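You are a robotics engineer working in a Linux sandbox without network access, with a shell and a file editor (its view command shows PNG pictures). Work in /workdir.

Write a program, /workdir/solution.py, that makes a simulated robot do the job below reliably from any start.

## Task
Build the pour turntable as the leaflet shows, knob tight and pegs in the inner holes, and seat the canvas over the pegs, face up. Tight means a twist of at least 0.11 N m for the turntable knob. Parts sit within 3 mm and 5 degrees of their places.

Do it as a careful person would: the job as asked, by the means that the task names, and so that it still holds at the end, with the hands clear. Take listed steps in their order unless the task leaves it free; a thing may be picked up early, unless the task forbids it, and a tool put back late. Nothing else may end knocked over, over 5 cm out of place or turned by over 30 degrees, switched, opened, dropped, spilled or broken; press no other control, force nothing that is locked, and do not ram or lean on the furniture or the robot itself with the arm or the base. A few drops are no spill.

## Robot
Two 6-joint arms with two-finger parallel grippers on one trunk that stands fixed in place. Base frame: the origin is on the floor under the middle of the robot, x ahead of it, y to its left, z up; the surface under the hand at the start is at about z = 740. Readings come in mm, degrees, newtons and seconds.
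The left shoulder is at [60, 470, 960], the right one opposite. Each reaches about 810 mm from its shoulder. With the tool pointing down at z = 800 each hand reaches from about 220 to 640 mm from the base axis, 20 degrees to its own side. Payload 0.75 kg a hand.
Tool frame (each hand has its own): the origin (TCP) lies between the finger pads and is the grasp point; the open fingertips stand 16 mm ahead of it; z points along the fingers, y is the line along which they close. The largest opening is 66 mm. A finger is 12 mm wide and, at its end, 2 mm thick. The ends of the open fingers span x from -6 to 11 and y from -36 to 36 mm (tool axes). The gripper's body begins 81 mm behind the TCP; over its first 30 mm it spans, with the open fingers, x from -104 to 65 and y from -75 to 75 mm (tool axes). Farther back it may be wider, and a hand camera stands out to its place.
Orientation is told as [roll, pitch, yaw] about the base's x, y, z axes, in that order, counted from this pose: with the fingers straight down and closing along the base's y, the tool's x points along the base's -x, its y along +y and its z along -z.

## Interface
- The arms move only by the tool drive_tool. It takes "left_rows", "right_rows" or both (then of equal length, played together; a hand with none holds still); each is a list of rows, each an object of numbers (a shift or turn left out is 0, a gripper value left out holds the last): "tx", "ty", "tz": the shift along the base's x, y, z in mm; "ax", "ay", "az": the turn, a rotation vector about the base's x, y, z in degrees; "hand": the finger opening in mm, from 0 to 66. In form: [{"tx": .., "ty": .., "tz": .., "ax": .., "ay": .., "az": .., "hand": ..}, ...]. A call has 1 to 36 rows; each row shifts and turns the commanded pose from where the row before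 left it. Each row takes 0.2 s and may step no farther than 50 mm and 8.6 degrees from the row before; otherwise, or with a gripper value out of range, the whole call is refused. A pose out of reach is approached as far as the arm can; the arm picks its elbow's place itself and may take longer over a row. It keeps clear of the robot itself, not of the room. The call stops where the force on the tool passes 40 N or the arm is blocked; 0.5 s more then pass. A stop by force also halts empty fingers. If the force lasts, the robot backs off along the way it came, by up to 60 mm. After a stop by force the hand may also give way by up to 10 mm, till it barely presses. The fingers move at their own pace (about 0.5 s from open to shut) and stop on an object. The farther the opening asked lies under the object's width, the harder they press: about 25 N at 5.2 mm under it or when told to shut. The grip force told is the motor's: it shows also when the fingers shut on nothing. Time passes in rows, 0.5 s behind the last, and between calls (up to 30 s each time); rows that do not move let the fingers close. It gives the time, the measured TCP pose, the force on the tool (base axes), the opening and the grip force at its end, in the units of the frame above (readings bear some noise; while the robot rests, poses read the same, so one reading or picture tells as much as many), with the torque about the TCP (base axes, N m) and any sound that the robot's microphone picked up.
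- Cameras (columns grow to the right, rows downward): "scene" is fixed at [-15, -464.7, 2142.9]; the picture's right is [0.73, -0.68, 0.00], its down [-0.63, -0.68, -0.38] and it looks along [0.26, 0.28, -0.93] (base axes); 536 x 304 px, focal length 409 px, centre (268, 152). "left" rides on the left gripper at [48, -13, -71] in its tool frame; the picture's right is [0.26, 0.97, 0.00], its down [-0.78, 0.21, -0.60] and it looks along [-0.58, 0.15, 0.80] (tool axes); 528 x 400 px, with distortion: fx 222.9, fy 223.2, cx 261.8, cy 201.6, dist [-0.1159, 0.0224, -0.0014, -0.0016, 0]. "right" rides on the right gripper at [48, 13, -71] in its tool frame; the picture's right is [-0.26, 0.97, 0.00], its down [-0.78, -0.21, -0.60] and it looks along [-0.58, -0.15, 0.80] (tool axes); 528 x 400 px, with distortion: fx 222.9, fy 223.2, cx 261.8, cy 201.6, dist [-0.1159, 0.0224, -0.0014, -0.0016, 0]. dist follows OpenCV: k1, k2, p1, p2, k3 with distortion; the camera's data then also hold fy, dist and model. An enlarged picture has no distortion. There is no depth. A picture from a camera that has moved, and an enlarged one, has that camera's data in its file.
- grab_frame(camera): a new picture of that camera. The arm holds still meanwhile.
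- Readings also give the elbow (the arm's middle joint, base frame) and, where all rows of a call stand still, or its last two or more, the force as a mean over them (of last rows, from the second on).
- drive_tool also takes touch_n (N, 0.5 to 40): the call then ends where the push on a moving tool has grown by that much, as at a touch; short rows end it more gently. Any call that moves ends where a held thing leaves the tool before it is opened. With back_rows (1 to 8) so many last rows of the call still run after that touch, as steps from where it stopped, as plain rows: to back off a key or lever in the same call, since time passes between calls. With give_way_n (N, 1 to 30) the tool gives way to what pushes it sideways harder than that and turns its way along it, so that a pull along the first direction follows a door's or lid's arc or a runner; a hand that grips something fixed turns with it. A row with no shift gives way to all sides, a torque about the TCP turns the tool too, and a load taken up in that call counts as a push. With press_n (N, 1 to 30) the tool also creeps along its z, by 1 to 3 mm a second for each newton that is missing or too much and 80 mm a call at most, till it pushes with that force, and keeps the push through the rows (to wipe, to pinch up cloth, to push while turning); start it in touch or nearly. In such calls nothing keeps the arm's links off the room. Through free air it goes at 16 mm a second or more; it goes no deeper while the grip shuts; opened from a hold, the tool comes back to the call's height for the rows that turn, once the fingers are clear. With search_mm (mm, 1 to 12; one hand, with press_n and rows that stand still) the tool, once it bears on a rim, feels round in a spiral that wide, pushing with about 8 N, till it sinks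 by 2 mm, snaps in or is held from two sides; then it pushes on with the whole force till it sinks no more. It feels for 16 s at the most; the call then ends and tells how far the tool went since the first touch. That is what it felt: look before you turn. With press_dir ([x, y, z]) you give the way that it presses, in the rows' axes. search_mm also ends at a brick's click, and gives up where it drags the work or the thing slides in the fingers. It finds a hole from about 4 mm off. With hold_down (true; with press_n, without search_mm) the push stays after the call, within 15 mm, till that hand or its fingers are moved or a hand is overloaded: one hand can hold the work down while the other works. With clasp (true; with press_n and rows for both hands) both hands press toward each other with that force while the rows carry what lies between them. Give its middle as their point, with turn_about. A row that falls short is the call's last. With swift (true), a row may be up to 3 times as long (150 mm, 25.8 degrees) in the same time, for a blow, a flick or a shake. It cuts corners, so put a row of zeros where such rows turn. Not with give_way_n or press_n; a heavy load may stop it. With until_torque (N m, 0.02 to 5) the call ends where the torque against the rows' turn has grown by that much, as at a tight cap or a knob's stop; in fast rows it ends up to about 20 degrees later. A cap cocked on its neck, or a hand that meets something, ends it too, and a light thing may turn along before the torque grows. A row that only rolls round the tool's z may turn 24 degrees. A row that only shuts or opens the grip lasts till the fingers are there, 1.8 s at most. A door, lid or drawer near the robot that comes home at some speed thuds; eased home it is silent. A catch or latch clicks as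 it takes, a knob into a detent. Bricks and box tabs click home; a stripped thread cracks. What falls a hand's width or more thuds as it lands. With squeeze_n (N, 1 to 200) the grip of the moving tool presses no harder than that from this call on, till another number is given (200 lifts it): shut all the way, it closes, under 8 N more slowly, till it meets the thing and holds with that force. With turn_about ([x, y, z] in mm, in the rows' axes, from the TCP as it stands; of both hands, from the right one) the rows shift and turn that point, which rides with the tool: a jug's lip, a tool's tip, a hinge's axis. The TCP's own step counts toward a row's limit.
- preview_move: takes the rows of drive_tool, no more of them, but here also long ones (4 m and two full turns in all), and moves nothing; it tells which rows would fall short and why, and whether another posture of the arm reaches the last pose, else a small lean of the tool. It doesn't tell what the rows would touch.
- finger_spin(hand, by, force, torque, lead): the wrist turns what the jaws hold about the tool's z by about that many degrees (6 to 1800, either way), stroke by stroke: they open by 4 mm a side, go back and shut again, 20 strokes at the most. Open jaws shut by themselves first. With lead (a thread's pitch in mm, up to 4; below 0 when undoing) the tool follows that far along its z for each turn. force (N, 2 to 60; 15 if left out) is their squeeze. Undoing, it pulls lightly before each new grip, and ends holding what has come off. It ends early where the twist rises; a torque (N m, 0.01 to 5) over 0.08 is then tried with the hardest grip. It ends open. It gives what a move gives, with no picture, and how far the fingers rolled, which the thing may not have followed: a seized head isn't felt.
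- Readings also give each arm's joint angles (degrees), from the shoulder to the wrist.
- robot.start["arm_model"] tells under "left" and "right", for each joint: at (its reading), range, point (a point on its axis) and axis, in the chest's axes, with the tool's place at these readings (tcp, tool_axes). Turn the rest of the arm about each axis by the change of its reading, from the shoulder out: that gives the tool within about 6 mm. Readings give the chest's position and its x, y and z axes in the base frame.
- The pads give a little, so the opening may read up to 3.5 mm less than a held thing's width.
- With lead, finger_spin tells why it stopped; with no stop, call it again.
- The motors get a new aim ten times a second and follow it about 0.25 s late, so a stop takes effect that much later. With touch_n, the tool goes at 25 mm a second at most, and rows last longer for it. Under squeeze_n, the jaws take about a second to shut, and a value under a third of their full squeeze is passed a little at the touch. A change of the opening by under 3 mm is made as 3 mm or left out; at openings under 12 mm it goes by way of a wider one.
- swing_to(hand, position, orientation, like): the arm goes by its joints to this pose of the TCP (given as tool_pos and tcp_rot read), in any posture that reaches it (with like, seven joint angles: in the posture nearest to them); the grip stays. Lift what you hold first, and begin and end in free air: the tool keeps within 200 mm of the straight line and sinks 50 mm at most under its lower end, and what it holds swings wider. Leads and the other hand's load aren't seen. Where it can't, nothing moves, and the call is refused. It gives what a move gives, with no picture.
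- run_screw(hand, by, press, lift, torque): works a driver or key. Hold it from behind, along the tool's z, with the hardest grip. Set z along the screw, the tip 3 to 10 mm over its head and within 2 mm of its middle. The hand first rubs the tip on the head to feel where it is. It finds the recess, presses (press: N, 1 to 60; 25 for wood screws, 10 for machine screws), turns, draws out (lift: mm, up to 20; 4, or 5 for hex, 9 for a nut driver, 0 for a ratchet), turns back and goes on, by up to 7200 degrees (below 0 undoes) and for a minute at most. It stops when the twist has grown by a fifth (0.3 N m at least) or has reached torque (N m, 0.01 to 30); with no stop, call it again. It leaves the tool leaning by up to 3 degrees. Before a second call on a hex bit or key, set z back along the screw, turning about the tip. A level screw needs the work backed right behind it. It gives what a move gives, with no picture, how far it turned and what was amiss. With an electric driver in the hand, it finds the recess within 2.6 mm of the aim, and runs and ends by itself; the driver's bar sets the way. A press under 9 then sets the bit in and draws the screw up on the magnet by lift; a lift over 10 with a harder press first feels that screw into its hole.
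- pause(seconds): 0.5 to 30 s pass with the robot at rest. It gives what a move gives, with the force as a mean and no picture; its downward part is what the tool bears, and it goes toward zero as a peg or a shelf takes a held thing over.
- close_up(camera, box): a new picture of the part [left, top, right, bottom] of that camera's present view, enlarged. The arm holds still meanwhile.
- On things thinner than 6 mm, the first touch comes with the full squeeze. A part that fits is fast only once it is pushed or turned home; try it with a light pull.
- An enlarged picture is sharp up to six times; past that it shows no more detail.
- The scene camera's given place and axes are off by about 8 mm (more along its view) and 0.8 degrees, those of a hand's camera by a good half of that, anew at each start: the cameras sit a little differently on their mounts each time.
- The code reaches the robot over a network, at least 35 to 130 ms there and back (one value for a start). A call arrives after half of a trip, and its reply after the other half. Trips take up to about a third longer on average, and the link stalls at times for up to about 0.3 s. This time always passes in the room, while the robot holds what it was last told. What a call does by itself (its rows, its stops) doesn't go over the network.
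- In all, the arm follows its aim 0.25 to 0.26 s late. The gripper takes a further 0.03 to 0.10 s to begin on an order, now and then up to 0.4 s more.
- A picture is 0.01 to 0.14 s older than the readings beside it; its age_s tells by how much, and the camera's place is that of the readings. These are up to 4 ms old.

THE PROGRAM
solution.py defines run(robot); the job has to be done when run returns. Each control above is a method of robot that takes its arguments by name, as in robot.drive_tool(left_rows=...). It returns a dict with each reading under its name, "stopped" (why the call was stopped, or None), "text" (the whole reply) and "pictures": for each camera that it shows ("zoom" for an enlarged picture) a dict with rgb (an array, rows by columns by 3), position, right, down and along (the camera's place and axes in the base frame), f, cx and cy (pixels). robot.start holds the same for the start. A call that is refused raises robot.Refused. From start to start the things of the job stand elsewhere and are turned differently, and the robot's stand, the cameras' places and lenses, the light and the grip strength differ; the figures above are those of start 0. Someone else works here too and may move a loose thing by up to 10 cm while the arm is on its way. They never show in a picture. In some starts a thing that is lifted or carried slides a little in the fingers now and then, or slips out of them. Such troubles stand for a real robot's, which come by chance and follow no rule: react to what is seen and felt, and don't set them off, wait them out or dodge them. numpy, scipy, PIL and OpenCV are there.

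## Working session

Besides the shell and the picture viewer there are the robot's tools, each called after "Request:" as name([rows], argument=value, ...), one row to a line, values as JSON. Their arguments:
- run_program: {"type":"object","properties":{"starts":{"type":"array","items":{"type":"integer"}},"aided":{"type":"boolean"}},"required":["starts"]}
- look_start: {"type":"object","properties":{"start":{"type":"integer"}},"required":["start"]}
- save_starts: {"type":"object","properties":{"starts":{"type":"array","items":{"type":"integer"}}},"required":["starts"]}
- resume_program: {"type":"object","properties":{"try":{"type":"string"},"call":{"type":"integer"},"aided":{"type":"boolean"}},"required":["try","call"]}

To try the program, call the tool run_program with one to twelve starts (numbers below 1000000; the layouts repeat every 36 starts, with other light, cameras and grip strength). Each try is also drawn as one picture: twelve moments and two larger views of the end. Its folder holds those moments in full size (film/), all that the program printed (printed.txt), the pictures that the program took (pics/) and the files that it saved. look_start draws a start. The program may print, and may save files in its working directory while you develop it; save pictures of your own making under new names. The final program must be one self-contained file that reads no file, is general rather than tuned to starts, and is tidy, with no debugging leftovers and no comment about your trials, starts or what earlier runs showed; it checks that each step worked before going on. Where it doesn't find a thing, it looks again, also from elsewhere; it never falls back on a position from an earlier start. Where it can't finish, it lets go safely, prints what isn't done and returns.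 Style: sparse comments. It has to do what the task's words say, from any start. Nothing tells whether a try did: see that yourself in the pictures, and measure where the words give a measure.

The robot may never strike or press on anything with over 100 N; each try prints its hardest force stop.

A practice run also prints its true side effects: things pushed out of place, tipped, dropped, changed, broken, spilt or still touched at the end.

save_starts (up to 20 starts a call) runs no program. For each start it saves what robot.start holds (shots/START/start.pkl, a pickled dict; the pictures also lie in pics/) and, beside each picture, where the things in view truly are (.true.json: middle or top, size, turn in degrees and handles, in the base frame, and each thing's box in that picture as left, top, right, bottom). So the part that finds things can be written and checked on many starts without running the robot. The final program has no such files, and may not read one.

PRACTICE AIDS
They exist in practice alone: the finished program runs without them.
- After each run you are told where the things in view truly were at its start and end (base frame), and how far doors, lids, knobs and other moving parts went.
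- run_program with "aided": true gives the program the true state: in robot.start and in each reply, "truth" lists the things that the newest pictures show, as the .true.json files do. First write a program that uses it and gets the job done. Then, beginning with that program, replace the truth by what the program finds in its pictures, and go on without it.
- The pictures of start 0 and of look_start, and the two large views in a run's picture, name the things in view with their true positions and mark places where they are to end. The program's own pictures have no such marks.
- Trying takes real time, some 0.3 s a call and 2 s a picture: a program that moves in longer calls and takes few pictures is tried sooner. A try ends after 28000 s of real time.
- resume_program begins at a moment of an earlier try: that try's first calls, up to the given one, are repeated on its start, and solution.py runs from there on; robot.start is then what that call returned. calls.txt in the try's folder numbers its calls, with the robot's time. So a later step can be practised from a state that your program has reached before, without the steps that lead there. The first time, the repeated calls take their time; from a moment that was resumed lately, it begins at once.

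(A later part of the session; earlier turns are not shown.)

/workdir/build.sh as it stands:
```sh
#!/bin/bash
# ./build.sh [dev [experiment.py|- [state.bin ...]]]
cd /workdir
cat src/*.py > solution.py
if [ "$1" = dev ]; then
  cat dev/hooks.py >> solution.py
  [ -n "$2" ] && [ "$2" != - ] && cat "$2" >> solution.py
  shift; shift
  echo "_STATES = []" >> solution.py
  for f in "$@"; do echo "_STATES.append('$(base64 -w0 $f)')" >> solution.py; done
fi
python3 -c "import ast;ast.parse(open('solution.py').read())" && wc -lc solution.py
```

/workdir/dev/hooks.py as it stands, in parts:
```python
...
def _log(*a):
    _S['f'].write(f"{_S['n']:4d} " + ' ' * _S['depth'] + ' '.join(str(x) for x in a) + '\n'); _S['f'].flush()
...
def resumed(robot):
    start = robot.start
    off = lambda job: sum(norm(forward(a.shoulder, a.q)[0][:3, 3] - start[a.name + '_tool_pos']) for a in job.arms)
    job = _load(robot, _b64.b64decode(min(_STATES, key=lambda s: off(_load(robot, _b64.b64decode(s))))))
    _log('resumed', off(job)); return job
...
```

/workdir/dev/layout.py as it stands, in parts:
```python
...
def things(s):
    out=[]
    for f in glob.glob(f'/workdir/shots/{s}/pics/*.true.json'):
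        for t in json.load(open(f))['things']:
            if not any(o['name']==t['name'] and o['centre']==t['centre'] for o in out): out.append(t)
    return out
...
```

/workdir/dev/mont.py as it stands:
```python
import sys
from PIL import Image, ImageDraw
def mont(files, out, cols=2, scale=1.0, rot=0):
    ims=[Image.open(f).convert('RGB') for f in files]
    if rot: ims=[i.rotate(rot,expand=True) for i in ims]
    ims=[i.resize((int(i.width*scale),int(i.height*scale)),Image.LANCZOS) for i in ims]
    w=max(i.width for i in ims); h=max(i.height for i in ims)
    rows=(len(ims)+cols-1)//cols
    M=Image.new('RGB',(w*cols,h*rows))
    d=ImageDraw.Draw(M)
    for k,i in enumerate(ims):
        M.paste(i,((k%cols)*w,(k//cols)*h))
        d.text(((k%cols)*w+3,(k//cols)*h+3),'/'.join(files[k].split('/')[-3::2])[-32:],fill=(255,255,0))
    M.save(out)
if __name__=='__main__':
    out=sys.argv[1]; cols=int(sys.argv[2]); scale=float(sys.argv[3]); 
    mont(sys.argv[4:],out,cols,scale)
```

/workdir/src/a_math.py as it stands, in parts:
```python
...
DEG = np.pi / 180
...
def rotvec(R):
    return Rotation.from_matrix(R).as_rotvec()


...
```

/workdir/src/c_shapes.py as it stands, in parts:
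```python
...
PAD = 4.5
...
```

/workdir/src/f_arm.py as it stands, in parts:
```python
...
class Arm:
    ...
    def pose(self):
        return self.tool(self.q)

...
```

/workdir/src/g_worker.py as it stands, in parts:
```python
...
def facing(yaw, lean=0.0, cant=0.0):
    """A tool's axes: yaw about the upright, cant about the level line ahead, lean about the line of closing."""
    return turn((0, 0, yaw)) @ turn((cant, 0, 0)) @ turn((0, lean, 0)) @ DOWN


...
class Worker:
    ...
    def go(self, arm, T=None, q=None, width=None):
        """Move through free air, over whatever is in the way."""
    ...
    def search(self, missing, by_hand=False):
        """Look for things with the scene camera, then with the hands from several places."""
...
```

```bash
cd /workdir && cat src/a_math.py src/d_survey.py; ls runs | tail -20; cat dev/off.py dev/dry.py dev/S
```

```text
"""Build the pour turntable and seat the canvas on its pegs.

Lengths are in mm and angles in radians. Poses are 4x4 matrices; a part's origin is the middle of its underside.
"""
import collections
import contextlib
import functools
import itertools

import cv2
import numpy as np
from scipy.spatial import ConvexHull
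from scipy.spatial.transform import Rotation

TABLE = 740.0
DEG = np.pi / 180
UP = np.array([0.0, 0.0, 1.0])


class Trouble(Exception):
    """A step did not work out."""


# ---------------------------------------------------------------- poses

def turn(v):
    return cv2.Rodrigues(np.asarray(v, float))[0]


def rotvec(R):
    return Rotation.from_matrix(R).as_rotvec()


def pose(R=np.eye(3), p=(0, 0, 0)):
    T = np.eye(4)
    T[:3, :3], T[:3, 3] = R, p
    return T


def shift(x=0.0, y=0.0, z=0.0):
    return pose(p=(x, y, z))


def spin(x=0.0, y=0.0, z=0.0):
    return pose(turn((x, y, z)))


def step(x):
    return pose(turn(x[:3]), x[3:])


def gap(A, B):
    """The step that leads from pose A to pose B."""
    D = inv(A) @ B
    return np.r_[rotvec(D[:3, :3]), D[:3, 3]]


def between(A, B, n):
    return [A @ step(gap(A, B) * t) for t in np.linspace(0, 1, n)]


def inv(T):
    return pose(T[:3, :3].T, -T[:3, :3].T @ T[:3, 3])


def apply(T, P):
    return np.asarray(P, float) @ T[:3, :3].T + T[:3, 3]


def axes_pose(right, down, along, p):
    U, _, V = np.linalg.svd(np.array([right, down, along], float).T)
    return pose(U @ V, p)


def yaw_of(T):
    return np.arctan2(T[1, 0], T[0, 0])


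def tilt_of(T):
    return np.arccos(np.clip(T[2, 2], -1, 1))


def wrap(a, period=2 * np.pi):
    return (a + period / 2) % period - period / 2


def norm(v):
    return np.linalg.norm(v, axis=-1)


def unit(v):
    return v / (norm(v)[..., None] + 1e-12)


# ---------------------------------------------------------------- kinematics

UPPER, FORE, HAND, CRANK = np.hypot(60, 300), 300.0, 200.0, np.arctan2(60, 300)
FLANGE = np.array([[0, 0, 1], [0, 1, 0], [-1, 0, 0.0]])
LOW = np.array([-120, -60, 34, -165, -98, -166]) * DEG
HIGH = np.array([120, 64, 160, 165, 120, 166]) * DEG
SPARE = np.array([4, 4, 14, 4, 4, 4]) * DEG


def forward(shoulder, q):
    """The tool's pose, and each joint's axis and place."""
    R1 = turn((0, 0, q[0]))
    R2 = R1 @ turn((0, q[1], 0))
    R3 = R2 @ turn((0, q[2] - np.pi / 2, 0))
    R4 = R3 @ turn((q[3], 0, 0))
    R5 = R4 @ turn((0, q[4], 0))
    elbow = shoulder + R2 @ (60, 0, 300)
    wrist = elbow + FORE * R3[:, 0]
    axes = np.array([UP, R1[:, 1], R1[:, 1], R3[:, 0], R4[:, 1], R5[:, 0]])
    places = np.array([shoulder, shoulder, elbow, wrist, wrist, wrist])
    return pose(R5 @ turn((q[5], 0, 0)) @ FLANGE, wrist + HAND * R5[:, 0]), axes, places


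def inverse(shoulder, T):
    """Joint angles for a tool pose, with the wrist bent down; the nearest ones if it is too far."""
    w = T[:3, 3] - HAND * T[:3, 2] - shoulder
    d = np.clip(norm(w), 50, UPPER + FORE - 1e-6)
    q0 = np.arctan2(w[1], w[0])
    q1 = np.arctan2(norm(w[:2]), w[2]) - np.arccos((UPPER ** 2 + d ** 2 - FORE ** 2) / (2 * UPPER * d)) - CRANK
    q2 = np.pi - np.arccos((UPPER ** 2 + FORE ** 2 - d ** 2) / (2 * UPPER * FORE)) + CRANK
    M = (turn((0, 0, q0)) @ turn((0, q1 + q2 - np.pi / 2, 0))).T @ T[:3, :3] @ FLANGE.T
    return np.array([q0, q1, q2, np.arctan2(M[1, 0], -M[2, 0]), np.arccos(np.clip(M[0, 0], -1, 1)), np.arctan2(M[0, 1], M[0, 2])])


def weight_torques(T, axes, places):
    """What the arm's own weight asks of each joint, in N m."""
    shoulder, elbow, wrist = places[1:4]
    links = ((0.3 * shoulder + 0.7 * elbow, 8, 2), ((elbow + wrist) / 2, 7, 3), (apply(T, (-20, 0, -120)), 8, 6))
    out = np.zeros(6)
    for middle, weight, n in links:
        r = middle - places[:n]
        out[:n] += weight / 1000 * (axes[:n, 1] * r[:, 0] - axes[:n, 0] * r[:, 1])
    return out


# ---------------------------------------------------------------- finding things on the table

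CELL, CORNER, MAP_SIZE, MAP_Z = 2.0, np.array([150.0, -760.0]), (375, 690), TABLE + 12
# Log red and log blue over green, counted from the table's colour.
COLOURS = {'table': (0, 0), 'blue': (-0.27, 0.19), 'orange': (0.85, -0.5), 'brass': (0.3, -0.7),
           'gleam': (0.06, -0.25), 'wood': (0.39, -0.24), 'grey': (0.09, 0.13)}
# Colour, length, width (none if round) and height of what shows from above.
LOOKS = {'canvas': ('white', 203, 203, 60), 'base': ('blue', 160, 0, 15), 'hub': ('orange', 110, 0, 8),
         'blue arm': ('blue', 260, 21, 9), 'silver arm': ('white', 260, 21, 10), 'rack': ('wood', 200, 32, 12),
         'collar': ('brass', 26, 0, 9), 'knob': ('dark', 35, 0, 9), 'bearing': ('white', 34, 0, 11),
         'peg': ('white', 24, 0, 24)}


def tones(rgb):
    """Colour and brightness against the table's, or None where no table shows."""
    log = np.log(cv2.GaussianBlur(rgb.astype(np.float32), (0, 0), 0.8) + 3)
    red, blue, light = log[..., 0] - log[..., 1], log[..., 2] - log[..., 1], log.max(2)
    table = (np.abs(red + blue + 0.26) < 0.14) & (np.abs(red + 0.03) < 0.2) & (light > 4)
    if table.mean() < 0.05:
        return None
    out = np.dstack([red, blue, light])
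    return out - np.median(out[table], axis=0)


def patch(length, width, yaw, reach, x=0.0):
    u, v = np.mgrid[-reach:reach + 1, -reach:reach + 1] * CELL
    u, v = u * np.cos(yaw) + v * np.sin(yaw) - x, v * np.cos(yaw) - u * np.sin(yaw)
    inside = np.minimum(length / 2 - np.abs(u), width / 2 - np.abs(v)) if width else length / 2 - np.hypot(u, v)
    return np.clip(inside / CELL + 0.5, 0, 1).astype(np.float32)


def mean_over(image, area):
    return cv2.filter2D(image, -1, area / area.sum(), borderType=cv2.BORDER_CONSTANT)


class TableMap:
    """The table from above, sorted by colour, made of pictures that were taken from one place."""

    def __init__(self, pictures, camera):
        self.eye = camera[:3, 3]
        xy = np.moveaxis(np.indices(MAP_SIZE), 0, -1) * CELL + CORNER
        self.points = np.dstack([xy, np.full(MAP_SIZE, MAP_Z)])
        tone, self.seen = np.zeros(MAP_SIZE + (3,), np.float32), np.zeros(MAP_SIZE, bool)
        C = apply(inv(camera), self.points)
        for picture in pictures:
            uv, toned = picture.project(C), tones(picture.rgb)
            if toned is not None:
                inside = picture.holds(uv, 1) & (C[..., 2] > 1)
                tone[inside] = cv2.remap(toned, uv.astype(np.float32), None, cv2.INTER_LINEAR)[inside]
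                self.seen |= inside
        nearest = np.argmin([norm(tone[..., :2] - colour) for colour in COLOURS.values()], axis=0)
        self.light = np.ascontiguousarray(tone[..., 2])
        masks = {name: nearest == k for k, name in enumerate(COLOURS)}
        masks['dark'] = (masks['grey'] | masks['table']) & (self.light < -0.42)
        masks['white'] = masks['grey'] & (self.light > -0.3)
        masks['table'] &= ~masks['dark'] & self.seen
        masks['orange'] |= masks['wood']
        masks['brass'] |= masks['gleam'] & (self.light > -0.1)
        top = cv2.findNonZero(cv2.morphologyEx(masks['table'].astype(np.uint8), cv2.MORPH_OPEN, np.ones((15, 15))))
        if top is not None:
            self.seen &= cv2.fillConvexPoly(np.zeros(MAP_SIZE, np.uint8), cv2.convexHull(top), 1) > 0
        self.masks = {name: (mask & self.seen).astype(np.float32) for name, mask in masks.items()}

    def blank(self, shape, T, grow=4.0, ground=True):
        """Leave out what a known thing covers."""
        P = apply(inv(T), self.points[::2, ::2].reshape(-1, 3))
        eye = apply(inv(T), self.eye)
        near = norm(np.cross(unit(P - eye), eye)) < shape.radius + grow
        covered = np.zeros(len(P), np.uint8)
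        covered[near] = shape.hides(eye, P[near] + (P[near] - eye) * 11 / (self.eye[2] - MAP_Z), grow)
        self.wipe(cv2.resize(covered.reshape(self.points[::2, ::2].shape[:2]), MAP_SIZE[::-1]) > 0, ground)

    def blank_clutter(self):
        """Leave out everything big that is still there."""
        other = (self.seen & (self.masks['table'] == 0) & (self.masks['wood'] == 0)).astype(np.uint8)
        big = cv2.morphologyEx(other, cv2.MORPH_OPEN, cv2.getStructuringElement(cv2.MORPH_ELLIPSE, (37, 37)))
        self.wipe(cv2.dilate(big, np.ones((21, 21))) > 0, False)

    def wipe(self, covered, ground):
        for name, mask in self.masks.items():
            mask[covered] = ground and name == 'table'
        self.seen[covered] &= ground

    def pose_at(self, score, yaw, height):
        i, j = np.unravel_index(score.argmax(), score.shape)
        p = self.eye + (self.points[i, j] - self.eye) * (self.eye[2] - TABLE - height) / (self.eye[2] - MAP_Z)
        return shift(p[0], p[1], TABLE) @ spin(z=yaw)

    def leaflet(self):
        """The pose of the middle of the leaflet's front edge."""
        other = (self.seen & (self.masks['table'] == 0)).astype(np.float32)
        best = (0.6, None)
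        for yaw in np.arange(-24, 25, 3) * DEG:
            inside = patch(40, 420, yaw, 125, 20)
            score = (mean_over(other, inside) - 0.5 * mean_over(other, patch(16, 420, yaw, 125, -8))
                     - 0.5 * mean_over(other, patch(40, 470, yaw, 125, 20) - inside)) * (self.points[..., 0] > 450)
            if score.max() > best[0]:
                best = (score.max(), self.pose_at(score, yaw, 3))
        return best[1]

    def find(self, kind):
        """Score and pose of the best match for that kind of thing."""
        colour, length, width, height = LOOKS[kind]
        scale = (self.eye[2] - MAP_Z) / (self.eye[2] - TABLE - height)
        length, width, mask = length * scale, width * scale, self.masks[colour]
        reach, rim = int(np.hypot(length, width) / 2 / CELL) + 9, 44 if kind == 'canvas' else 20
        yaws = [0] if not width else np.arange(-45, 45, 3) if width == length else np.arange(-90, 90, 3)
        best = (0, None)
        for yaw in np.array(yaws) * DEG:
            inside = patch(length, width, yaw, reach)
            around = patch(length + rim, width and width + rim, yaw, reach) - inside
            score = mean_over(mask, inside) + mean_over(self.seen - mask, around) - 1
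            if 'arm' in kind:  # a part of it that does not show lies under something else
                score -= mean_over(self.masks['table'], patch(length - 8, width - 8, yaw, reach))
            if kind == 'bearing':
                bore = patch(8, 0, 0, reach)
                depth = mean_over(self.light, inside - patch(14, 0, 0, reach)) - mean_over(self.light, bore)
                score = (score + 0.1) * np.clip(depth / 0.35, 0, 1)
            if length < 50:
                ground = self.masks['table'] + self.masks['wood']
                score *= np.clip(mean_over(ground, patch(length + 40, 0, 0, reach + 5) - np.pad(inside, 5)) / 0.55, 0, 1)
            if score.max() > best[0]:
                best = (score.max(), self.pose_at(score, yaw, height))
        return best

    def take(self, kind):
        """Find a thing and leave it out from then on."""
        score, T = self.find(kind)
        if score < (0.27 if kind in ('peg', 'collar') else 0.45):
            return None
        if kind == 'canvas':
            T = T @ shift(z=CANVAS_REST)
        if kind != 'rack':
            self.blank(SHAPES[kind], T, 5.0 if kind in ('peg', 'canvas') else 3.0)
        return T
035_start36
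035_start47
035_start51
035_start57
035_start76
035_start8
035_start86
036_start76
037_start39
037_start41
037_start43
037_start46
037_start48
037_start49
037_start54
037_start55
037_start59
037_start76
037_start8
037_start93
import sys, pickle, types, time
sys.path.insert(0, '/workdir/dev')
import glob
exec(''.join(open(f).read() for f in sorted(glob.glob('/workdir/src/*.py'))) + open('/workdir/dev/hooks.py').read())
_S['f'] = sys.stdout
import layout
class Dummy:
    start = {}
    class Refused(Exception): pass
def state(path): return _load(Dummy(), open(path, 'rb').read())
def fresh(s):
    """A job with the true layout of start s."""
    r = Dummy(); r.start = pickle.load(open(f'/workdir/shots/{s}/start.pkl', 'rb')); r.start.setdefault('stopped', None); r.start.setdefault('text', '')
    return Job(r)
"""Plan-level dry run: python3 dev/dry.py layout..."""
exec(open('/workdir/dev/off.py').read())
import io
_S['f'] = io.StringIO(); _save = lambda job: None
def setup(s):
    job = fresh(s); job.survey = lambda: None
    st = job.robot.start['pictures']['scene']
    xy = np.moveaxis(np.indices(MAP_SIZE), 0, -1) * CELL + CORNER
    job.table_top = REF.table_top
    pegs = list(job.pegs); inv_nm = {v: k for k, v in _NM.items()}
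    for t in layout.things(s):
        k = inv_nm.get(t['name']); x, y, z = t['centre']
        if 'leaflet' in t['name']:
            job.part['leaflet'].rest(shift(x, y, TABLE) @ spin(z=wrap(t['yaw'] * DEG + np.pi / 2, np.pi)) @ shift(x=-100))
        elif k == 'peg':
            p = pegs.pop(); p.rest(laid(p, (x, y), (t['yaw'] + 90) * DEG) if t['tilt'] else shift(x, y, z - 22))
        elif k: job.part[k].rest(shift(x, y, 785 if k == 'canvas' else TABLE) @ spin(z=t['yaw'] * DEG))
    for p in pegs: job.pegs.remove(p); job.world.things.remove(p)
    job.place_battens(); job.part['rack'].rest(shift(*job.part['canvas'].pose[:2, 3] - (181, 0), TABLE) @ spin(z=np.pi / 2))
    for t in job.world.things: t.checked = True
    return job
REF = state(sorted(glob.glob('/workdir/runs/029_start11/state*'))[-1])
def dry(s):
    job = setup(s); out = []; t0 = time.time()
    def take(thing, hold): thing.fix(hold.arm, inv(hold.arm.pose) @ hold.goal); hold.arm.held = None
    def pick(thing, hold): out.append(f"{thing.kind[:4]}:{hold.arm.name[0]}{hold.cost:.0f}"); job.cur = thing
    def set_down(arm, goal): job.cur.rest(job.resting(job.cur, goal)); job.cur.checked = True; out[-1] = f'aside({out[-1]})'
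    def turn_table(angle):
        go = job.go
        class Done(Exception): pass
        def stop(*a, **k): raise Done
        job.go = stop
        try: Job.turn_table(job, angle)
        except Done: pass
        job.go = go; job.part['hub'].local = job.part['hub'].local @ spin(z=angle); out.append(f'turn{angle / DEG:.0f}')
    def push(thing, hold): thing.rest(hold.goal); thing.checked = True; out.append(f'push({thing.kind[:4]}:{hold.arm.name[0]}{hold.cost:.0f})')
    job.push = push
    job.pick, job.set_down, job.turn_table = pick, set_down, turn_table
    job.inspect = lambda t: setattr(t, 'checked', True)
    job.fit_on = lambda hold, *a: hold.goal
    job.press_home = job.go_view = lambda *a, **k: None
    job.confirm = lambda arm, thing: Sight(thing.pose, 1, 0, 0, 0)
    base = job.part['base']
    try:
        for _ in range(8):
            start, (spot, blockers) = base.pose[:2, 3], job.base_spot()
            if norm(spot - start) < 12: break
            if blockers: job.move_aside(blockers[0], job.arms if blockers[0].kind == 'peg' else [job.right], (start, spot)); continue
            hold = job.plan(base, [(8 * (1 - share), shift(*(spot - start) * share) @ base.pose) for share in (1, 0.7, 0.4)], job.arms, 0, limit=40)
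            if hold is None: raise Trouble('base')
            out.append(f'slide:{hold.arm.name[0]}{hold.cost:.0f}'); base.rest(hold.goal); base.checked = True
        out.append(f"base{base.pose[:2, 3].astype(int).tolist()} R{norm(base.pose[:2, 3] - (60, -470)):.0f} L{norm(base.pose[:2, 3] - (60, 470)):.0f}")
        job.lay_ready()
        for kind in list(STACK)[:5]:
            if job.part[kind].known: job.stack(kind)
        knob = job.part['knob']
        if knob.known: job.fetch(knob, lambda: job.seats('knob'), [job.right], 35)
        knob.fix(base, shift(z=92))
        job.part['hub'].local = job.part['hub'].local @ spin(z=np.random.default_rng(s + SEED).uniform(0, 1.57))
        job.set_pegs()
        e = job.line_up(); out.append(f'canvas {e.cost:.0f}')
    except Exception as e: out.append('FAIL ' + repr(e))
    return f"{s}: {' '.join(out)} [{time.time() - t0:.0f}s]"
SEED = 100
if __name__ == '__main__':
    import multiprocessing as mp
    with mp.Pool() as p:
        for r in p.imap(dry, [int(a) for a in sys.argv[1:]] or range(24)): print(r, flush=True)
#!/bin/bash
# short summary of runs: dev/S 032
for d in /workdir/runs/$1_*; do echo "== $(basename $d) $(tail -1 $d/log.txt | cut -c1-60)"; grep -E "TROUBLE|CRASH|STOPPED|REFUSED|FAILED|turn_table|move_aside|rub |seated|thud" $d/log.txt | grep -v "TEXT.*stopped in\|torque grew" | cut -c1-${2:-130}; done
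```

```bash
cd /workdir && ls runs/037_start8 runs/037_start8/film; tail -30 runs/037_start8/log.txt | cut -c1-220; ls start0/pics; ls shots | head -40
```

```text
runs/037_start8:
calls.txt
creeps.pkl
film
film.png
joints.pkl
log.txt
ov
pics
printed.txt
solution.py
state_0000.bin
state_0042.bin
state_0081.bin
state_0150.bin
state_0215.bin
state_0269.bin

runs/037_start8/film:
00_0s.png
01_31s.png
02_54s.png
03_80s.png
04_104s.png
05_131s.png
06_157s.png
07_195s.png
08_231s.png
09_293s.png
10_353s.png
11_445s.png
 240   swing right
 244   read_map base[444, -57] blue[216, -387] silv[473, -509] coll[329, -70] knob[268, -176] canv[414, 258] rack[236, 260] leaf[642, 1] peg[363, 118] peg[237, 237] peg[237, 286] peg[258, 415]
 247   see r blue arm share 0.93 n 291 d 229 off 0.7 err [-4.3 -0.1  0.3] yaw 0.3 tilt 0.2/0
 247   learn blue arm [ 215.6 -387.2  740.1] err [-4.4 -0.2  0.1] yaw 0.3 tilt 0.0/0
 247  plan blue arm none
 247  plan blue arm none
 247  move_aside blue arm
 247   plan blue arm none
 247   TROUBLE the blue arm cannot be reached
 247  inspect blue arm
 250   swing right
 254   read_map base[444, -57] blue[214, -389] silv[473, -509] coll[329, -70] knob[268, -176] canv[414, 258] rack[236, 260] leaf[643, 1] peg[363, 118] peg[237, 237] peg[237, 286] peg[258, 415]
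 257   see r blue arm share 0.93 n 292 d 226 off 2.4 err [-4.  -0.1  0.1] yaw 0.3 tilt 0.2/0
 257   learn blue arm [ 215.9 -387.2  740. ] err [-4.1 -0.2  0. ] yaw 0.3 tilt 0.0/0
 257  plan blue arm none
 257  plan blue arm none
 257  move_aside blue arm
 257   plan blue arm none
 257   TROUBLE the blue arm cannot be reached
 257  inspect blue arm
 260   swing right
 264   read_map base[444, -57] blue[216, -387] silv[473, -509] coll[329, -70] knob[268, -176] canv[414, 258] rack[236, 260] leaf[642, 1] peg[363, 118] peg[237, 237] peg[239, 288] peg[258, 415]
 267   see r blue arm share 0.93 n 291 d 229 off 1.0 err [-4.4 -0.5  0.1] yaw 0.3 tilt 0.2/0
 267   learn blue arm [ 215.6 -387.5  740. ] err [-4.4 -0.5  0. ] yaw 0.3 tilt 0.0/0
 267  plan blue arm none
 267  plan blue arm none
 267  move_aside blue arm
 267   plan blue arm none
 267   TROUBLE the blue arm cannot be reached
 269 END t=445 real=404 in calls 287
000_left.json
000_left.png
000_right.json
000_right.png
000_scene.json
000_scene.png
0
1
10
11
12
13
14
15
16
17
18
19
2
20
21
22
23
3
4
5
6
7
8
9
```

```bash
cd /workdir && ls runs/037_start8/pics | tail -12; python3 - <<'E'
import sys; sys.path.insert(0,'dev')
import layout
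for t in layout.things(8): print(t['name'], t['centre'], t['size'] if 'size' in t else '', t['yaw'])
E
python3 dev/mont.py /tmp/m.jpg 2 0.8 runs/037_start8/film/07_195s.png runs/037_start8/ov/0247_bluearm.jpg
```

```text
294_zoom.json
294_zoom.png
298_zoom.json
298_zoom.png
299_zoom.json
299_zoom.png
300_zoom.json
300_zoom.png
301_zoom.json
301_zoom.png
305_zoom.json
305_zoom.png
turntable base [507.0, -11.0, 790.0] [160.0, 160.0, 100.0] -78.0
thrust bearing [412.0, -165.0, 746.0] [34.0, 34.0, 12.0] -25.0
turntable hub [323.0, -325.0, 756.0] [110.0, 110.0, 33.0] -87.0
blue turntable arm [220.0, -387.0, 746.0] [260.0, 20.0, 12.0] -96.0
silver turntable arm [479.0, -507.0, 746.0] [260.0, 20.0, 12.0] 159.0
brass collar [329.0, -69.0, 746.0] [26.0, 26.0, 12.0] -90.0
canvas peg [256.0, 412.0, 762.0] [23.0, 23.0, 44.0] -47.0
canvas peg [235.0, 285.0, 767.0] [23.0, 23.0, 44.0] -90.0
canvas peg [235.0, 235.0, 767.0] [23.0, 23.0, 44.0] -90.0
canvas peg [362.0, 118.0, 762.0] [23.0, 23.0, 44.0] -161.0
class canvas [415.0, 260.0, 793.0] [203.0, 203.0, 17.0] -90.0
turntable knob [271.0, -176.0, 747.0] [34.0, 34.0, 14.0] -130.0
```

View /tmp/m.jpg

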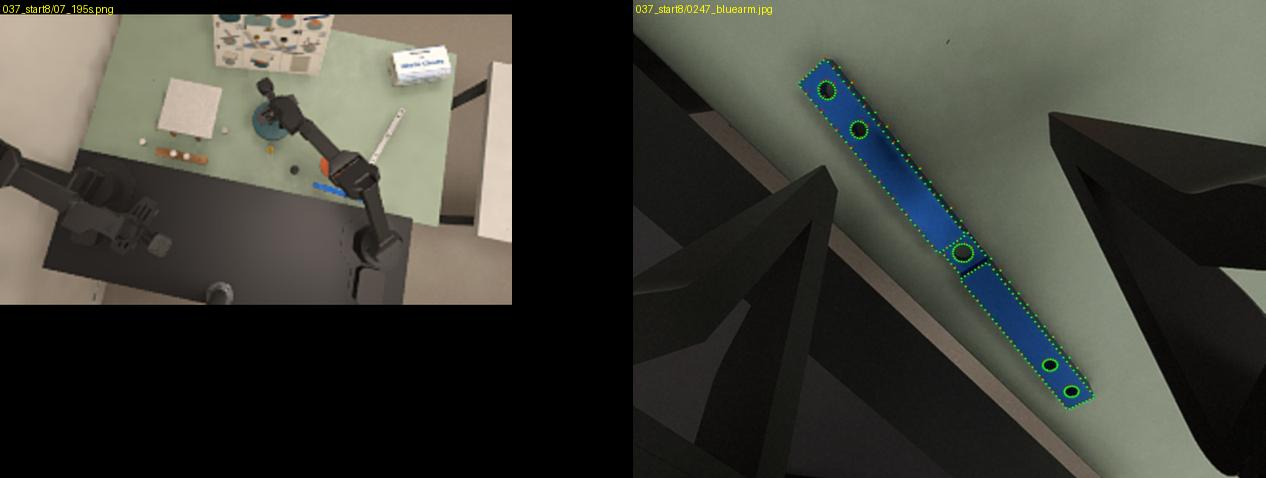

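```bash
cd /workdir && cat > dev/x9.py <<'E'
def experiment(robot):
    import re
    job = resumed(robot); arm = job.right; out = []
    job.go(arm, pose(facing(0), (330, -387, 900)), width=40)
    for yaw, lean in ((0, -35), (0, -20), (180, 35), (180, 20), (90, 0), (0, -45)):
        for z in (745, 775, 805):
            R = facing(yaw * DEG, lean * DEG); T = pose(R, np.array([310, -387, z]) - R @ (PAD, 0, 16))
            rv = rotvec(T[:3, :3] @ arm.aim[:3, :3].T) / DEG
            rows = [dict(ax=rv[0], ay=rv[1], az=rv[2]), dict(zip(('tx', 'ty', 'tz'), (T - arm.aim)[:3, 3].tolist()))] + [dict(tx=-5.0)] * 34
            r = robot.preview_move(right_rows=rows)
            t = str(r.get('right hand would fall short', r['text']))
            _log(yaw, lean, z, R[:, 2], t[:260])
E
./build.sh dev dev/x9.py runs/037_start8/state_0215.bin
```

```text
  2421 178156 solution.py
```

Request:
resume_program(try="runs/037_start8", call=215, aided=true)

```text
start 8: the program ran to its end; ended at 284 s after 19 calls; force stops 0; side effects: none; picture: runs/038_start8/film.png
truly, at the start (base frame, mm): turntable base middle [507.0, -11.0, 790.0], turned -78.0 degrees; thrust bearing middle [412.0, -165.0, 746.0], turned -25.0 degrees; turntable hub middle [323.0, -325.0, 756.0], turned -87.0 degrees; blue turntable arm middle [220.0, -387.0, 746.0], turned -96.0 degrees; silver turntable arm middle [479.0, -507.0, 746.0], turned 159.0 degrees; brass collar middle [329.0, -69.0, 746.0], turned -90.0 degrees; canvas peg middle [256.0, 412.0, 762.0], turned -47.0 degrees; canvas peg middle [235.0, 285.0, 767.0], turned -90.0 degrees; canvas peg middle [235.0, 235.0, 767.0], turned -90.0 degrees; canvas peg middle [362.0, 118.0, 762.0], turned -161.0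 degrees; class canvas middle [415.0, 260.0, 793.0], turned -90.0 degrees; turntable knob middle [271.0, -176.0, 747.0], turned -130.0 degrees
truly, at the end (base frame, mm): turntable base middle [446.0, -56.0, 790.0], turned -59.0 degrees; thrust bearing middle [446.0, -55.0, 775.0], turned -41.0 degrees; turntable hub middle [446.0, -55.0, 797.0], turned -121.0 degrees; blue turntable arm middle [220.0, -387.0, 746.0], turned -96.0 degrees; silver turntable arm middle [479.0, -507.0, 746.0], turned 159.0 degrees; brass collar middle [329.0, -69.0, 746.0], turned -90.0 degrees; canvas peg middle [256.0, 412.0, 762.0], turned -47.0 degrees; canvas peg middle [235.0, 285.0, 767.0], turned -90.0 degrees; canvas peg middle [235.0, 235.0, 767.0], turned -90.0 degrees; canvas peg middle [362.0, 118.0, 762.0], turned -161.0 degrees; class canvas middle [415.0, 260.0, 793.0], turned -90.0 degrees; turntable knob middle [271.0, -176.0, 747.0], turned -130.0 degrees
```

```bash
cd /workdir; cut -c1-330 runs/038_start8/log.txt | head -40
```

```text
 215 resumed 2.471537371864885
 217 TEXT ['right hand would fall short: row 2, 3, 4, 5, 6, 7, 8, 9, 10, 11, 12, 13, 14, 15, 16, 17, 18, 19, 20, 21, 22, 23, 24, 25, 26, 27, 28, 29, 30, 31, 32, 33, 34, 35, 36 (row 2: joint 6 at its end (1 is at the shoulder); short by 10.0 mm and 0.0 degrees; no clear posture reaches the last pose from here)']
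 217 0 -35 745 [ 0.6  0.  -0.8] row 2, 3, 4, 5, 6, 7, 8, 9, 10, 11, 12, 13, 14, 15, 16, 17, 18, 19, 20, 21, 22, 23, 24, 25, 26, 27, 28, 29, 30, 31, 32, 33, 34, 35, 36 (row 2: joint 6 at its end (1 is at the shoulder); short by 10.0 mm and 0.0 degrees; no clear posture reaches the last pose f
 218 TEXT ["right hand would fall short: row 8, 9, 10, 11, 12, 13, 14, 15, 16, 17, 18, 19, 20, 21, 22, 23, 24, 25, 26, 27, 28, 29, 30, 31, 32, 33, 34, 35, 36 (row 8: the arm would meet the robot's body; short by 4.0 mm and 0.0 degrees; no clear posture reaches the last pose from here)"]
 218 0 -35 775 [ 0.6  0.  -0.8] row 8, 9, 10, 11, 12, 13, 14, 15, 16, 17, 18, 19, 20, 21, 22, 23, 24, 25, 26, 27, 28, 29, 30, 31, 32, 33, 34, 35, 36 (row 8: the arm would meet the robot's body; short by 4.0 mm and 0.0 degrees; no clear posture reaches the last pose from here)
 219 TEXT ["right hand would fall short: row 17, 18, 19, 20, 21, 22, 23, 24, 25, 26, 27, 28, 29, 30, 31, 32, 33, 34, 35, 36 (row 17: the arm would meet the robot's body; short by 8.0 mm and 0.0 degrees; no clear posture reaches the last pose from here)"]
 219 0 -35 805 [ 0.6  0.  -0.8] row 17, 18, 19, 20, 21, 22, 23, 24, 25, 26, 27, 28, 29, 30, 31, 32, 33, 34, 35, 36 (row 17: the arm would meet the robot's body; short by 8.0 mm and 0.0 degrees; no clear posture reaches the last pose from here)
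 220 TEXT ["right hand would fall short: row 11, 12, 13, 14, 15, 16, 17, 18, 19, 20, 21, 22, 23, 24, 25, 26, 27, 28, 29, 30, 31, 32, 33, 34, 35, 36 (row 11: the arm would meet the robot's body; short by 4.0 mm and 0.0 degrees; no clear posture reaches the last pose from here)"]
 220 0 -20 745 [ 0.3  0.  -0.9] row 11, 12, 13, 14, 15, 16, 17, 18, 19, 20, 21, 22, 23, 24, 25, 26, 27, 28, 29, 30, 31, 32, 33, 34, 35, 36 (row 11: the arm would meet the robot's body; short by 4.0 mm and 0.0 degrees; no clear posture reaches the last pose from here)
 221 TEXT ["right hand would fall short: row 20, 21, 22, 23, 24, 25, 26, 27, 28, 29, 30, 31, 32, 33, 34, 35, 36 (row 20: the arm would meet the robot's body; short by 3.0 mm and 0.0 degrees; no clear posture reaches the last pose from here)"]
 221 0 -20 775 [ 0.3  0.  -0.9] row 20, 21, 22, 23, 24, 25, 26, 27, 28, 29, 30, 31, 32, 33, 34, 35, 36 (row 20: the arm would meet the robot's body; short by 3.0 mm and 0.0 degrees; no clear posture reaches the last pose from here)
 222 TEXT ["right hand would fall short: row 22, 23, 24, 25, 26, 27, 28, 29, 30, 31, 32, 33, 34, 35, 36 (row 22: the arm would meet the robot's body; short by 3.0 mm and 0.0 degrees; no clear posture reaches the last pose from here)"]
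 222 0 -20 805 [ 0.3  0.  -0.9] row 22, 23, 24, 25, 26, 27, 28, 29, 30, 31, 32, 33, 34, 35, 36 (row 22: the arm would meet the robot's body; short by 3.0 mm and 0.0 degrees; no clear posture reaches the last pose from here)
 223 TEXT ["right hand would fall short: row 2, 3, 4, 5, 6, 7, 8, 9, 10, 11, 12, 13, 14, 15, 16, 17, 18, 19, 20, 21, 22, 23, 24, 25, 26, 27, 28, 29, 30, 31, 32, 33, 34, 35, 36 (row 2: the arm would meet the robot's body; short by 81.0 mm and 0.0 degrees; no clear posture reaches the last pose from here)"]
 223 180 35 745 [ 0.6 -0.  -0.8] row 2, 3, 4, 5, 6, 7, 8, 9, 10, 11, 12, 13, 14, 15, 16, 17, 18, 19, 20, 21, 22, 23, 24, 25, 26, 27, 28, 29, 30, 31, 32, 33, 34, 35, 36 (row 2: the arm would meet the robot's body; short by 81.0 mm and 0.0 degrees; no clear posture reaches the last pose from he
 224 TEXT ["right hand would fall short: row 2, 3, 4, 5, 6, 7, 8, 9, 10, 11, 12, 13, 14, 15, 16, 17, 18, 19, 20, 21, 22, 23, 24, 25, 26, 27, 28, 29, 30, 31, 32, 33, 34, 35, 36 (row 2: the arm would meet the robot's body; short by 60.0 mm and 0.0 degrees; no clear posture reaches the last pose from here)"]
 224 180 35 775 [ 0.6 -0.  -0.8] row 2, 3, 4, 5, 6, 7, 8, 9, 10, 11, 12, 13, 14, 15, 16, 17, 18, 19, 20, 21, 22, 23, 24, 25, 26, 27, 28, 29, 30, 31, 32, 33, 34, 35, 36 (row 2: the arm would meet the robot's body; short by 60.0 mm and 0.0 degrees; no clear posture reaches the last pose from he
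 225 TEXT ["right hand would fall short: row 2, 3, 4, 5, 6, 7, 8, 9, 10, 11, 12, 13, 14, 15, 16, 17, 18, 19, 20, 21, 22, 23, 24, 25, 26, 27, 28, 29, 30, 31, 32, 33, 34, 35, 36 (row 2: the arm would meet the robot's body; short by 37.0 mm and 0.0 degrees; no clear posture reaches the last pose from here)"]
 225 180 35 805 [ 0.6 -0.  -0.8] row 2, 3, 4, 5, 6, 7, 8, 9, 10, 11, 12, 13, 14, 15, 16, 17, 18, 19, 20, 21, 22, 23, 24, 25, 26, 27, 28, 29, 30, 31, 32, 33, 34, 35, 36 (row 2: the arm would meet the robot's body; short by 37.0 mm and 0.0 degrees; no clear posture reaches the last pose from he
 226 TEXT ["right hand would fall short: row 2, 3, 4, 5, 6, 7, 8, 9, 10, 11, 12, 13, 14, 15, 16, 17, 18, 19, 20, 21, 22, 23, 24, 25, 26, 27, 28, 29, 30, 31, 32, 33, 34, 35, 36 (row 2: the arm would meet the robot's body; short by 23.0 mm and 0.0 degrees; no clear posture reaches the last pose from here)"]
 226 180 20 745 [ 0.3 -0.  -0.9] row 2, 3, 4, 5, 6, 7, 8, 9, 10, 11, 12, 13, 14, 15, 16, 17, 18, 19, 20, 21, 22, 23, 24, 25, 26, 27, 28, 29, 30, 31, 32, 33, 34, 35, 36 (row 2: the arm would meet the robot's body; short by 23.0 mm and 0.0 degrees; no clear posture reaches the last pose from he
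 227 TEXT ["right hand would fall short: row 2, 3, 4, 5, 6, 7, 8, 9, 10, 11, 12, 13, 14, 15, 16, 17, 18, 19, 20, 21, 22, 23, 24, 25, 26, 27, 28, 29, 30, 31, 32, 33, 34, 35, 36 (row 2: the arm would meet the robot's body; short by 8.0 mm and 0.0 degrees; no clear posture reaches the last pose from here)"]
 227 180 20 775 [ 0.3 -0.  -0.9] row 2, 3, 4, 5, 6, 7, 8, 9, 10, 11, 12, 13, 14, 15, 16, 17, 18, 19, 20, 21, 22, 23, 24, 25, 26, 27, 28, 29, 30, 31, 32, 33, 34, 35, 36 (row 2: the arm would meet the robot's body; short by 8.0 mm and 0.0 degrees; no clear posture reaches the last pose from her
 228 TEXT ["right hand would fall short: row 5, 6, 7, 8, 9, 10, 11, 12, 13, 14, 15, 16, 17, 18, 19, 20, 21, 22, 23, 24, 25, 26, 27, 28, 29, 30, 31, 32, 33, 34, 35, 36 (row 5: the arm would meet the robot's body; short by 8.0 mm and 0.0 degrees; no clear posture reaches the last pose from here)"]
 228 180 20 805 [ 0.3 -0.  -0.9] row 5, 6, 7, 8, 9, 10, 11, 12, 13, 14, 15, 16, 17, 18, 19, 20, 21, 22, 23, 24, 25, 26, 27, 28, 29, 30, 31, 32, 33, 34, 35, 36 (row 5: the arm would meet the robot's body; short by 8.0 mm and 0.0 degrees; no clear posture reaches the last pose from here)
 229 TEXT ["right hand would fall short: row 15, 16, 17, 18, 19, 20, 21, 22, 23, 24, 25, 26, 27, 28, 29, 30, 31, 32, 33, 34, 35, 36 (row 15: the arm would meet the robot's body; short by 7.0 mm and 0.0 degrees; no clear posture reaches the last pose from here)"]
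 229 90 0 745 [ 0.  0. -1.] row 15, 16, 17, 18, 19, 20, 21, 22, 23, 24, 25, 26, 27, 28, 29, 30, 31, 32, 33, 34, 35, 36 (row 15: the arm would meet the robot's body; short by 7.0 mm and 0.0 degrees; no clear posture reaches the last pose from here)
 230 TEXT ["right hand would fall short: row 20, 21, 22, 23, 24, 25, 26, 27, 28, 29, 30, 31, 32, 33, 34, 35, 36 (row 20: the arm would meet the robot's body; short by 6.0 mm and 0.0 degrees; no clear posture reaches the last pose from here)"]
 230 90 0 775 [ 0.  0. -1.] row 20, 21, 22, 23, 24, 25, 26, 27, 28, 29, 30, 31, 32, 33, 34, 35, 36 (row 20: the arm would meet the robot's body; short by 6.0 mm and 0.0 degrees; no clear posture reaches the last pose from here)
 231 TEXT ["right hand would fall short: row 23, 24, 25, 26, 27, 28, 29, 30, 31, 32, 33, 34, 35, 36 (row 23: the arm would meet the robot's body; short by 8.0 mm and 0.0 degrees; no clear posture reaches the last pose from here)"]
 231 90 0 805 [ 0.  0. -1.] row 23, 24, 25, 26, 27, 28, 29, 30, 31, 32, 33, 34, 35, 36 (row 23: the arm would meet the robot's body; short by 8.0 mm and 0.0 degrees; no clear posture reaches the last pose from here)
 232 TEXT ['right hand would fall short: row 2, 3, 4, 5, 6, 7, 8, 9, 10, 11, 12, 13, 14, 15, 16, 17, 18, 19, 20, 21, 22, 23, 24, 25, 26, 27, 28, 29, 30, 31, 32, 33, 34, 35, 36 (row 2: joint 6 at its end (1 is at the shoulder); short by 45.0 mm and 0.0 degrees; no clear posture reaches the last pose from here)']
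 232 0 -45 745 [ 0.7  0.  -0.7] row 2, 3, 4, 5, 6, 7, 8, 9, 10, 11, 12, 13, 14, 15, 16, 17, 18, 19, 20, 21, 22, 23, 24, 25, 26, 27, 28, 29, 30, 31, 32, 33, 34, 35, 36 (row 2: joint 6 at its end (1 is at the shoulder); short by 45.0 mm and 0.0 degrees; no clear posture reaches the last pose f
 233 TEXT ['right hand would fall short: row 2, 3, 4, 5, 6, 7, 8, 9, 10, 11, 12, 13, 14, 15, 16, 17, 18, 19, 20, 21, 22, 23, 24, 25, 26, 27, 28, 29, 30, 31, 32, 33, 34, 35, 36 (row 2: joint 6 at its end (1 is at the shoulder); short by 16.0 mm and 0.0 degrees; no clear posture reaches the last pose from here)']
 233 0 -45 775 [ 0.7  0.  -0.7] row 2, 3, 4, 5, 6, 7, 8, 9, 10, 11, 12, 13, 14, 15, 16, 17, 18, 19, 20, 21, 22, 23, 24, 25, 26, 27, 28, 29, 30, 31, 32, 33, 34, 35, 36 (row 2: joint 6 at its end (1 is at the shoulder); short by 16.0 mm and 0.0 degrees; no clear posture reaches the last pose f
 234 TEXT ["right hand would fall short: row 7, 8, 9, 10, 11, 12, 13, 14, 15, 16, 17, 18, 19, 20, 21, 22, 23, 24, 25, 26, 27, 28, 29, 30, 31, 32, 33, 34, 35, 36 (row 7: the arm would meet the robot's body; short by 6.0 mm and 0.0 degrees; no clear posture reaches the last pose from here)"]
 234 0 -45 805 [ 0.7  0.  -0.7] row 7, 8, 9, 10, 11, 12, 13, 14, 15, 16, 17, 18, 19, 20, 21, 22, 23, 24, 25, 26, 27, 28, 29, 30, 31, 32, 33, 34, 35, 36 (row 7: the arm would meet the robot's body; short by 6.0 mm and 0.0 degrees; no clear posture reaches the last pose from here)
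 234 END t=282 real=8 in calls 7
```

```bash
cd /workdir && cat > dev/x9.py <<'E'
def experiment(robot):
    import re
    job = resumed(robot); arm = job.right; out = []
    job.go(arm, pose(facing(0), (330, -387, 900)), width=40)
    for yaw, lean in ((0, 45), (0, 35), (0, 20), (0, 10), (0, 0), (160, -35), (160, -20), (160, 0)):
        t = []
        for z in (745, 775, 805, 835):
            R = facing(yaw * DEG, lean * DEG); T = pose(R, np.array([290, -387, z]) - R @ (PAD, 0, 16))
            rv = rotvec(T[:3, :3] @ arm.aim[:3, :3].T) / DEG
            rows = [dict(ax=rv[0], ay=rv[1], az=rv[2]), dict(zip(('tx', 'ty', 'tz'), (T - arm.aim)[:3, 3].tolist()))] + [dict(tx=-5.0)] * 34
            r = robot._r.preview_move(right_rows=rows)
            m = re.search(r'\(row (\d+): (.*?); short by ([\d.]+)', r['text'])
            t.append((z, m and 290 - 5 * (int(m[1]) - 2) + float(m[3]), m and m[2][-12:]))
            out.append((yaw, lean, *t[-1]))
        _log(yaw, lean, R[:, 2], t)
    _pk.dump(out, open('probe.pkl', 'wb'))
E
./build.sh dev dev/x9.py runs/037_start8/state_0215.bin
```

```text
  2425 178371 solution.py
```

Request:
resume_program(try="runs/037_start8", call=215, aided=true)

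```text
start 8: the program ran to its end; ended at 285 s after 33 calls; force stops 0; side effects: none; picture: runs/039_start8/film.png
truly, at the start (base frame, mm): turntable base middle [507.0, -11.0, 790.0], turned -78.0 degrees; thrust bearing middle [412.0, -165.0, 746.0], turned -25.0 degrees; turntable hub middle [323.0, -325.0, 756.0], turned -87.0 degrees; blue turntable arm middle [220.0, -387.0, 746.0], turned -96.0 degrees; silver turntable arm middle [479.0, -507.0, 746.0], turned 159.0 degrees; brass collar middle [329.0, -69.0, 746.0], turned -90.0 degrees; canvas peg middle [256.0, 412.0, 762.0], turned -47.0 degrees; canvas peg middle [235.0, 285.0, 767.0], turned -90.0 degrees; canvas peg middle [235.0, 235.0, 767.0], turned -90.0 degrees; canvas peg middle [362.0, 118.0, 762.0], turned -161.0 degrees; class canvas middle [415.0, 260.0, 793.0], turned -90.0 degrees; turntable knob middle [271.0, -176.0, 747.0], turned -130.0 degrees
truly, at the end (base frame, mm): turntable base middle [446.0, -56.0, 790.0], turned -59.0 degrees; turntable hub middle [446.0, -55.0, 797.0], turned -121.0 degrees; blue turntable arm middle [220.0, -387.0, 746.0], turned -96.0 degrees; silver turntable arm middle [479.0, -507.0, 746.0], turned 159.0 degrees; brass collar middle [329.0, -69.0, 746.0], turned -90.0 degrees; canvas peg middle [256.0, 412.0, 762.0], turned -47.0 degrees; canvas peg middle [235.0, 285.0, 767.0], turned -90.0 degrees; canvas peg middle [235.0, 235.0, 767.0], turned -90.0 degrees; canvas peg middle [362.0, 118.0, 762.0], turned -161.0 degrees; class canvas middle [415.0, 260.0, 793.0], turned -90.0 degrees; turntable knob middle [271.0, -176.0, 747.0], turned -130.0 degrees
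```

```bash
cd /workdir && cut -c1-220 $(ls -d runs/*_start8 | tail -1)/log.txt | head -12
```

```text
 215 resumed 2.5759833502573337
 216 0 45 [-0.7  0.  -0.7] [(745, 166.0, "robot's body"), (775, 181.0, "robot's body"), (805, 182.0, "robot's body"), (835, 177.0, "robot's body")]
 216 0 35 [-0.6  0.  -0.8] [(745, 171.0, "robot's body"), (775, 182.0, "robot's body"), (805, 182.0, "robot's body"), (835, 177.0, "robot's body")]
 216 0 20 [-0.3  0.  -0.9] [(745, 178.0, "robot's body"), (775, 182.0, "robot's body"), (805, 183.0, "robot's body"), (835, 179.0, "robot's body")]
 216 0 10 [-0.2  0.  -1. ] [(745, 189.0, "robot's body"), (775, 186.0, "robot's body"), (805, 183.0, "robot's body"), (835, 181.0, "robot's body")]
 216 0 0 [ 0.  0. -1.] [(745, 231.0, "robot's body"), (775, 198.0, "robot's body"), (805, 191.0, "robot's body"), (835, 182.0, "robot's body")]
 216 160 -35 [-0.5  0.2 -0.8] [(745, 188.0, "robot's body"), (775, 191.0, "robot's body"), (805, 191.0, "robot's body"), (835, 186.0, "robot's body")]
 216 160 -20 [-0.3  0.1 -0.9] [(745, 200.0, "robot's body"), (775, 199.0, "robot's body"), (805, 195.0, "robot's body"), (835, 188.0, "robot's body")]
 216 160 0 [ 0.  0. -1.] [(745, 224.0, "robot's body"), (775, 220.0, "robot's body"), (805, 208.0, "robot's body"), (835, 197.0, "robot's body")]
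 216 END t=282 real=9 in calls 2
```

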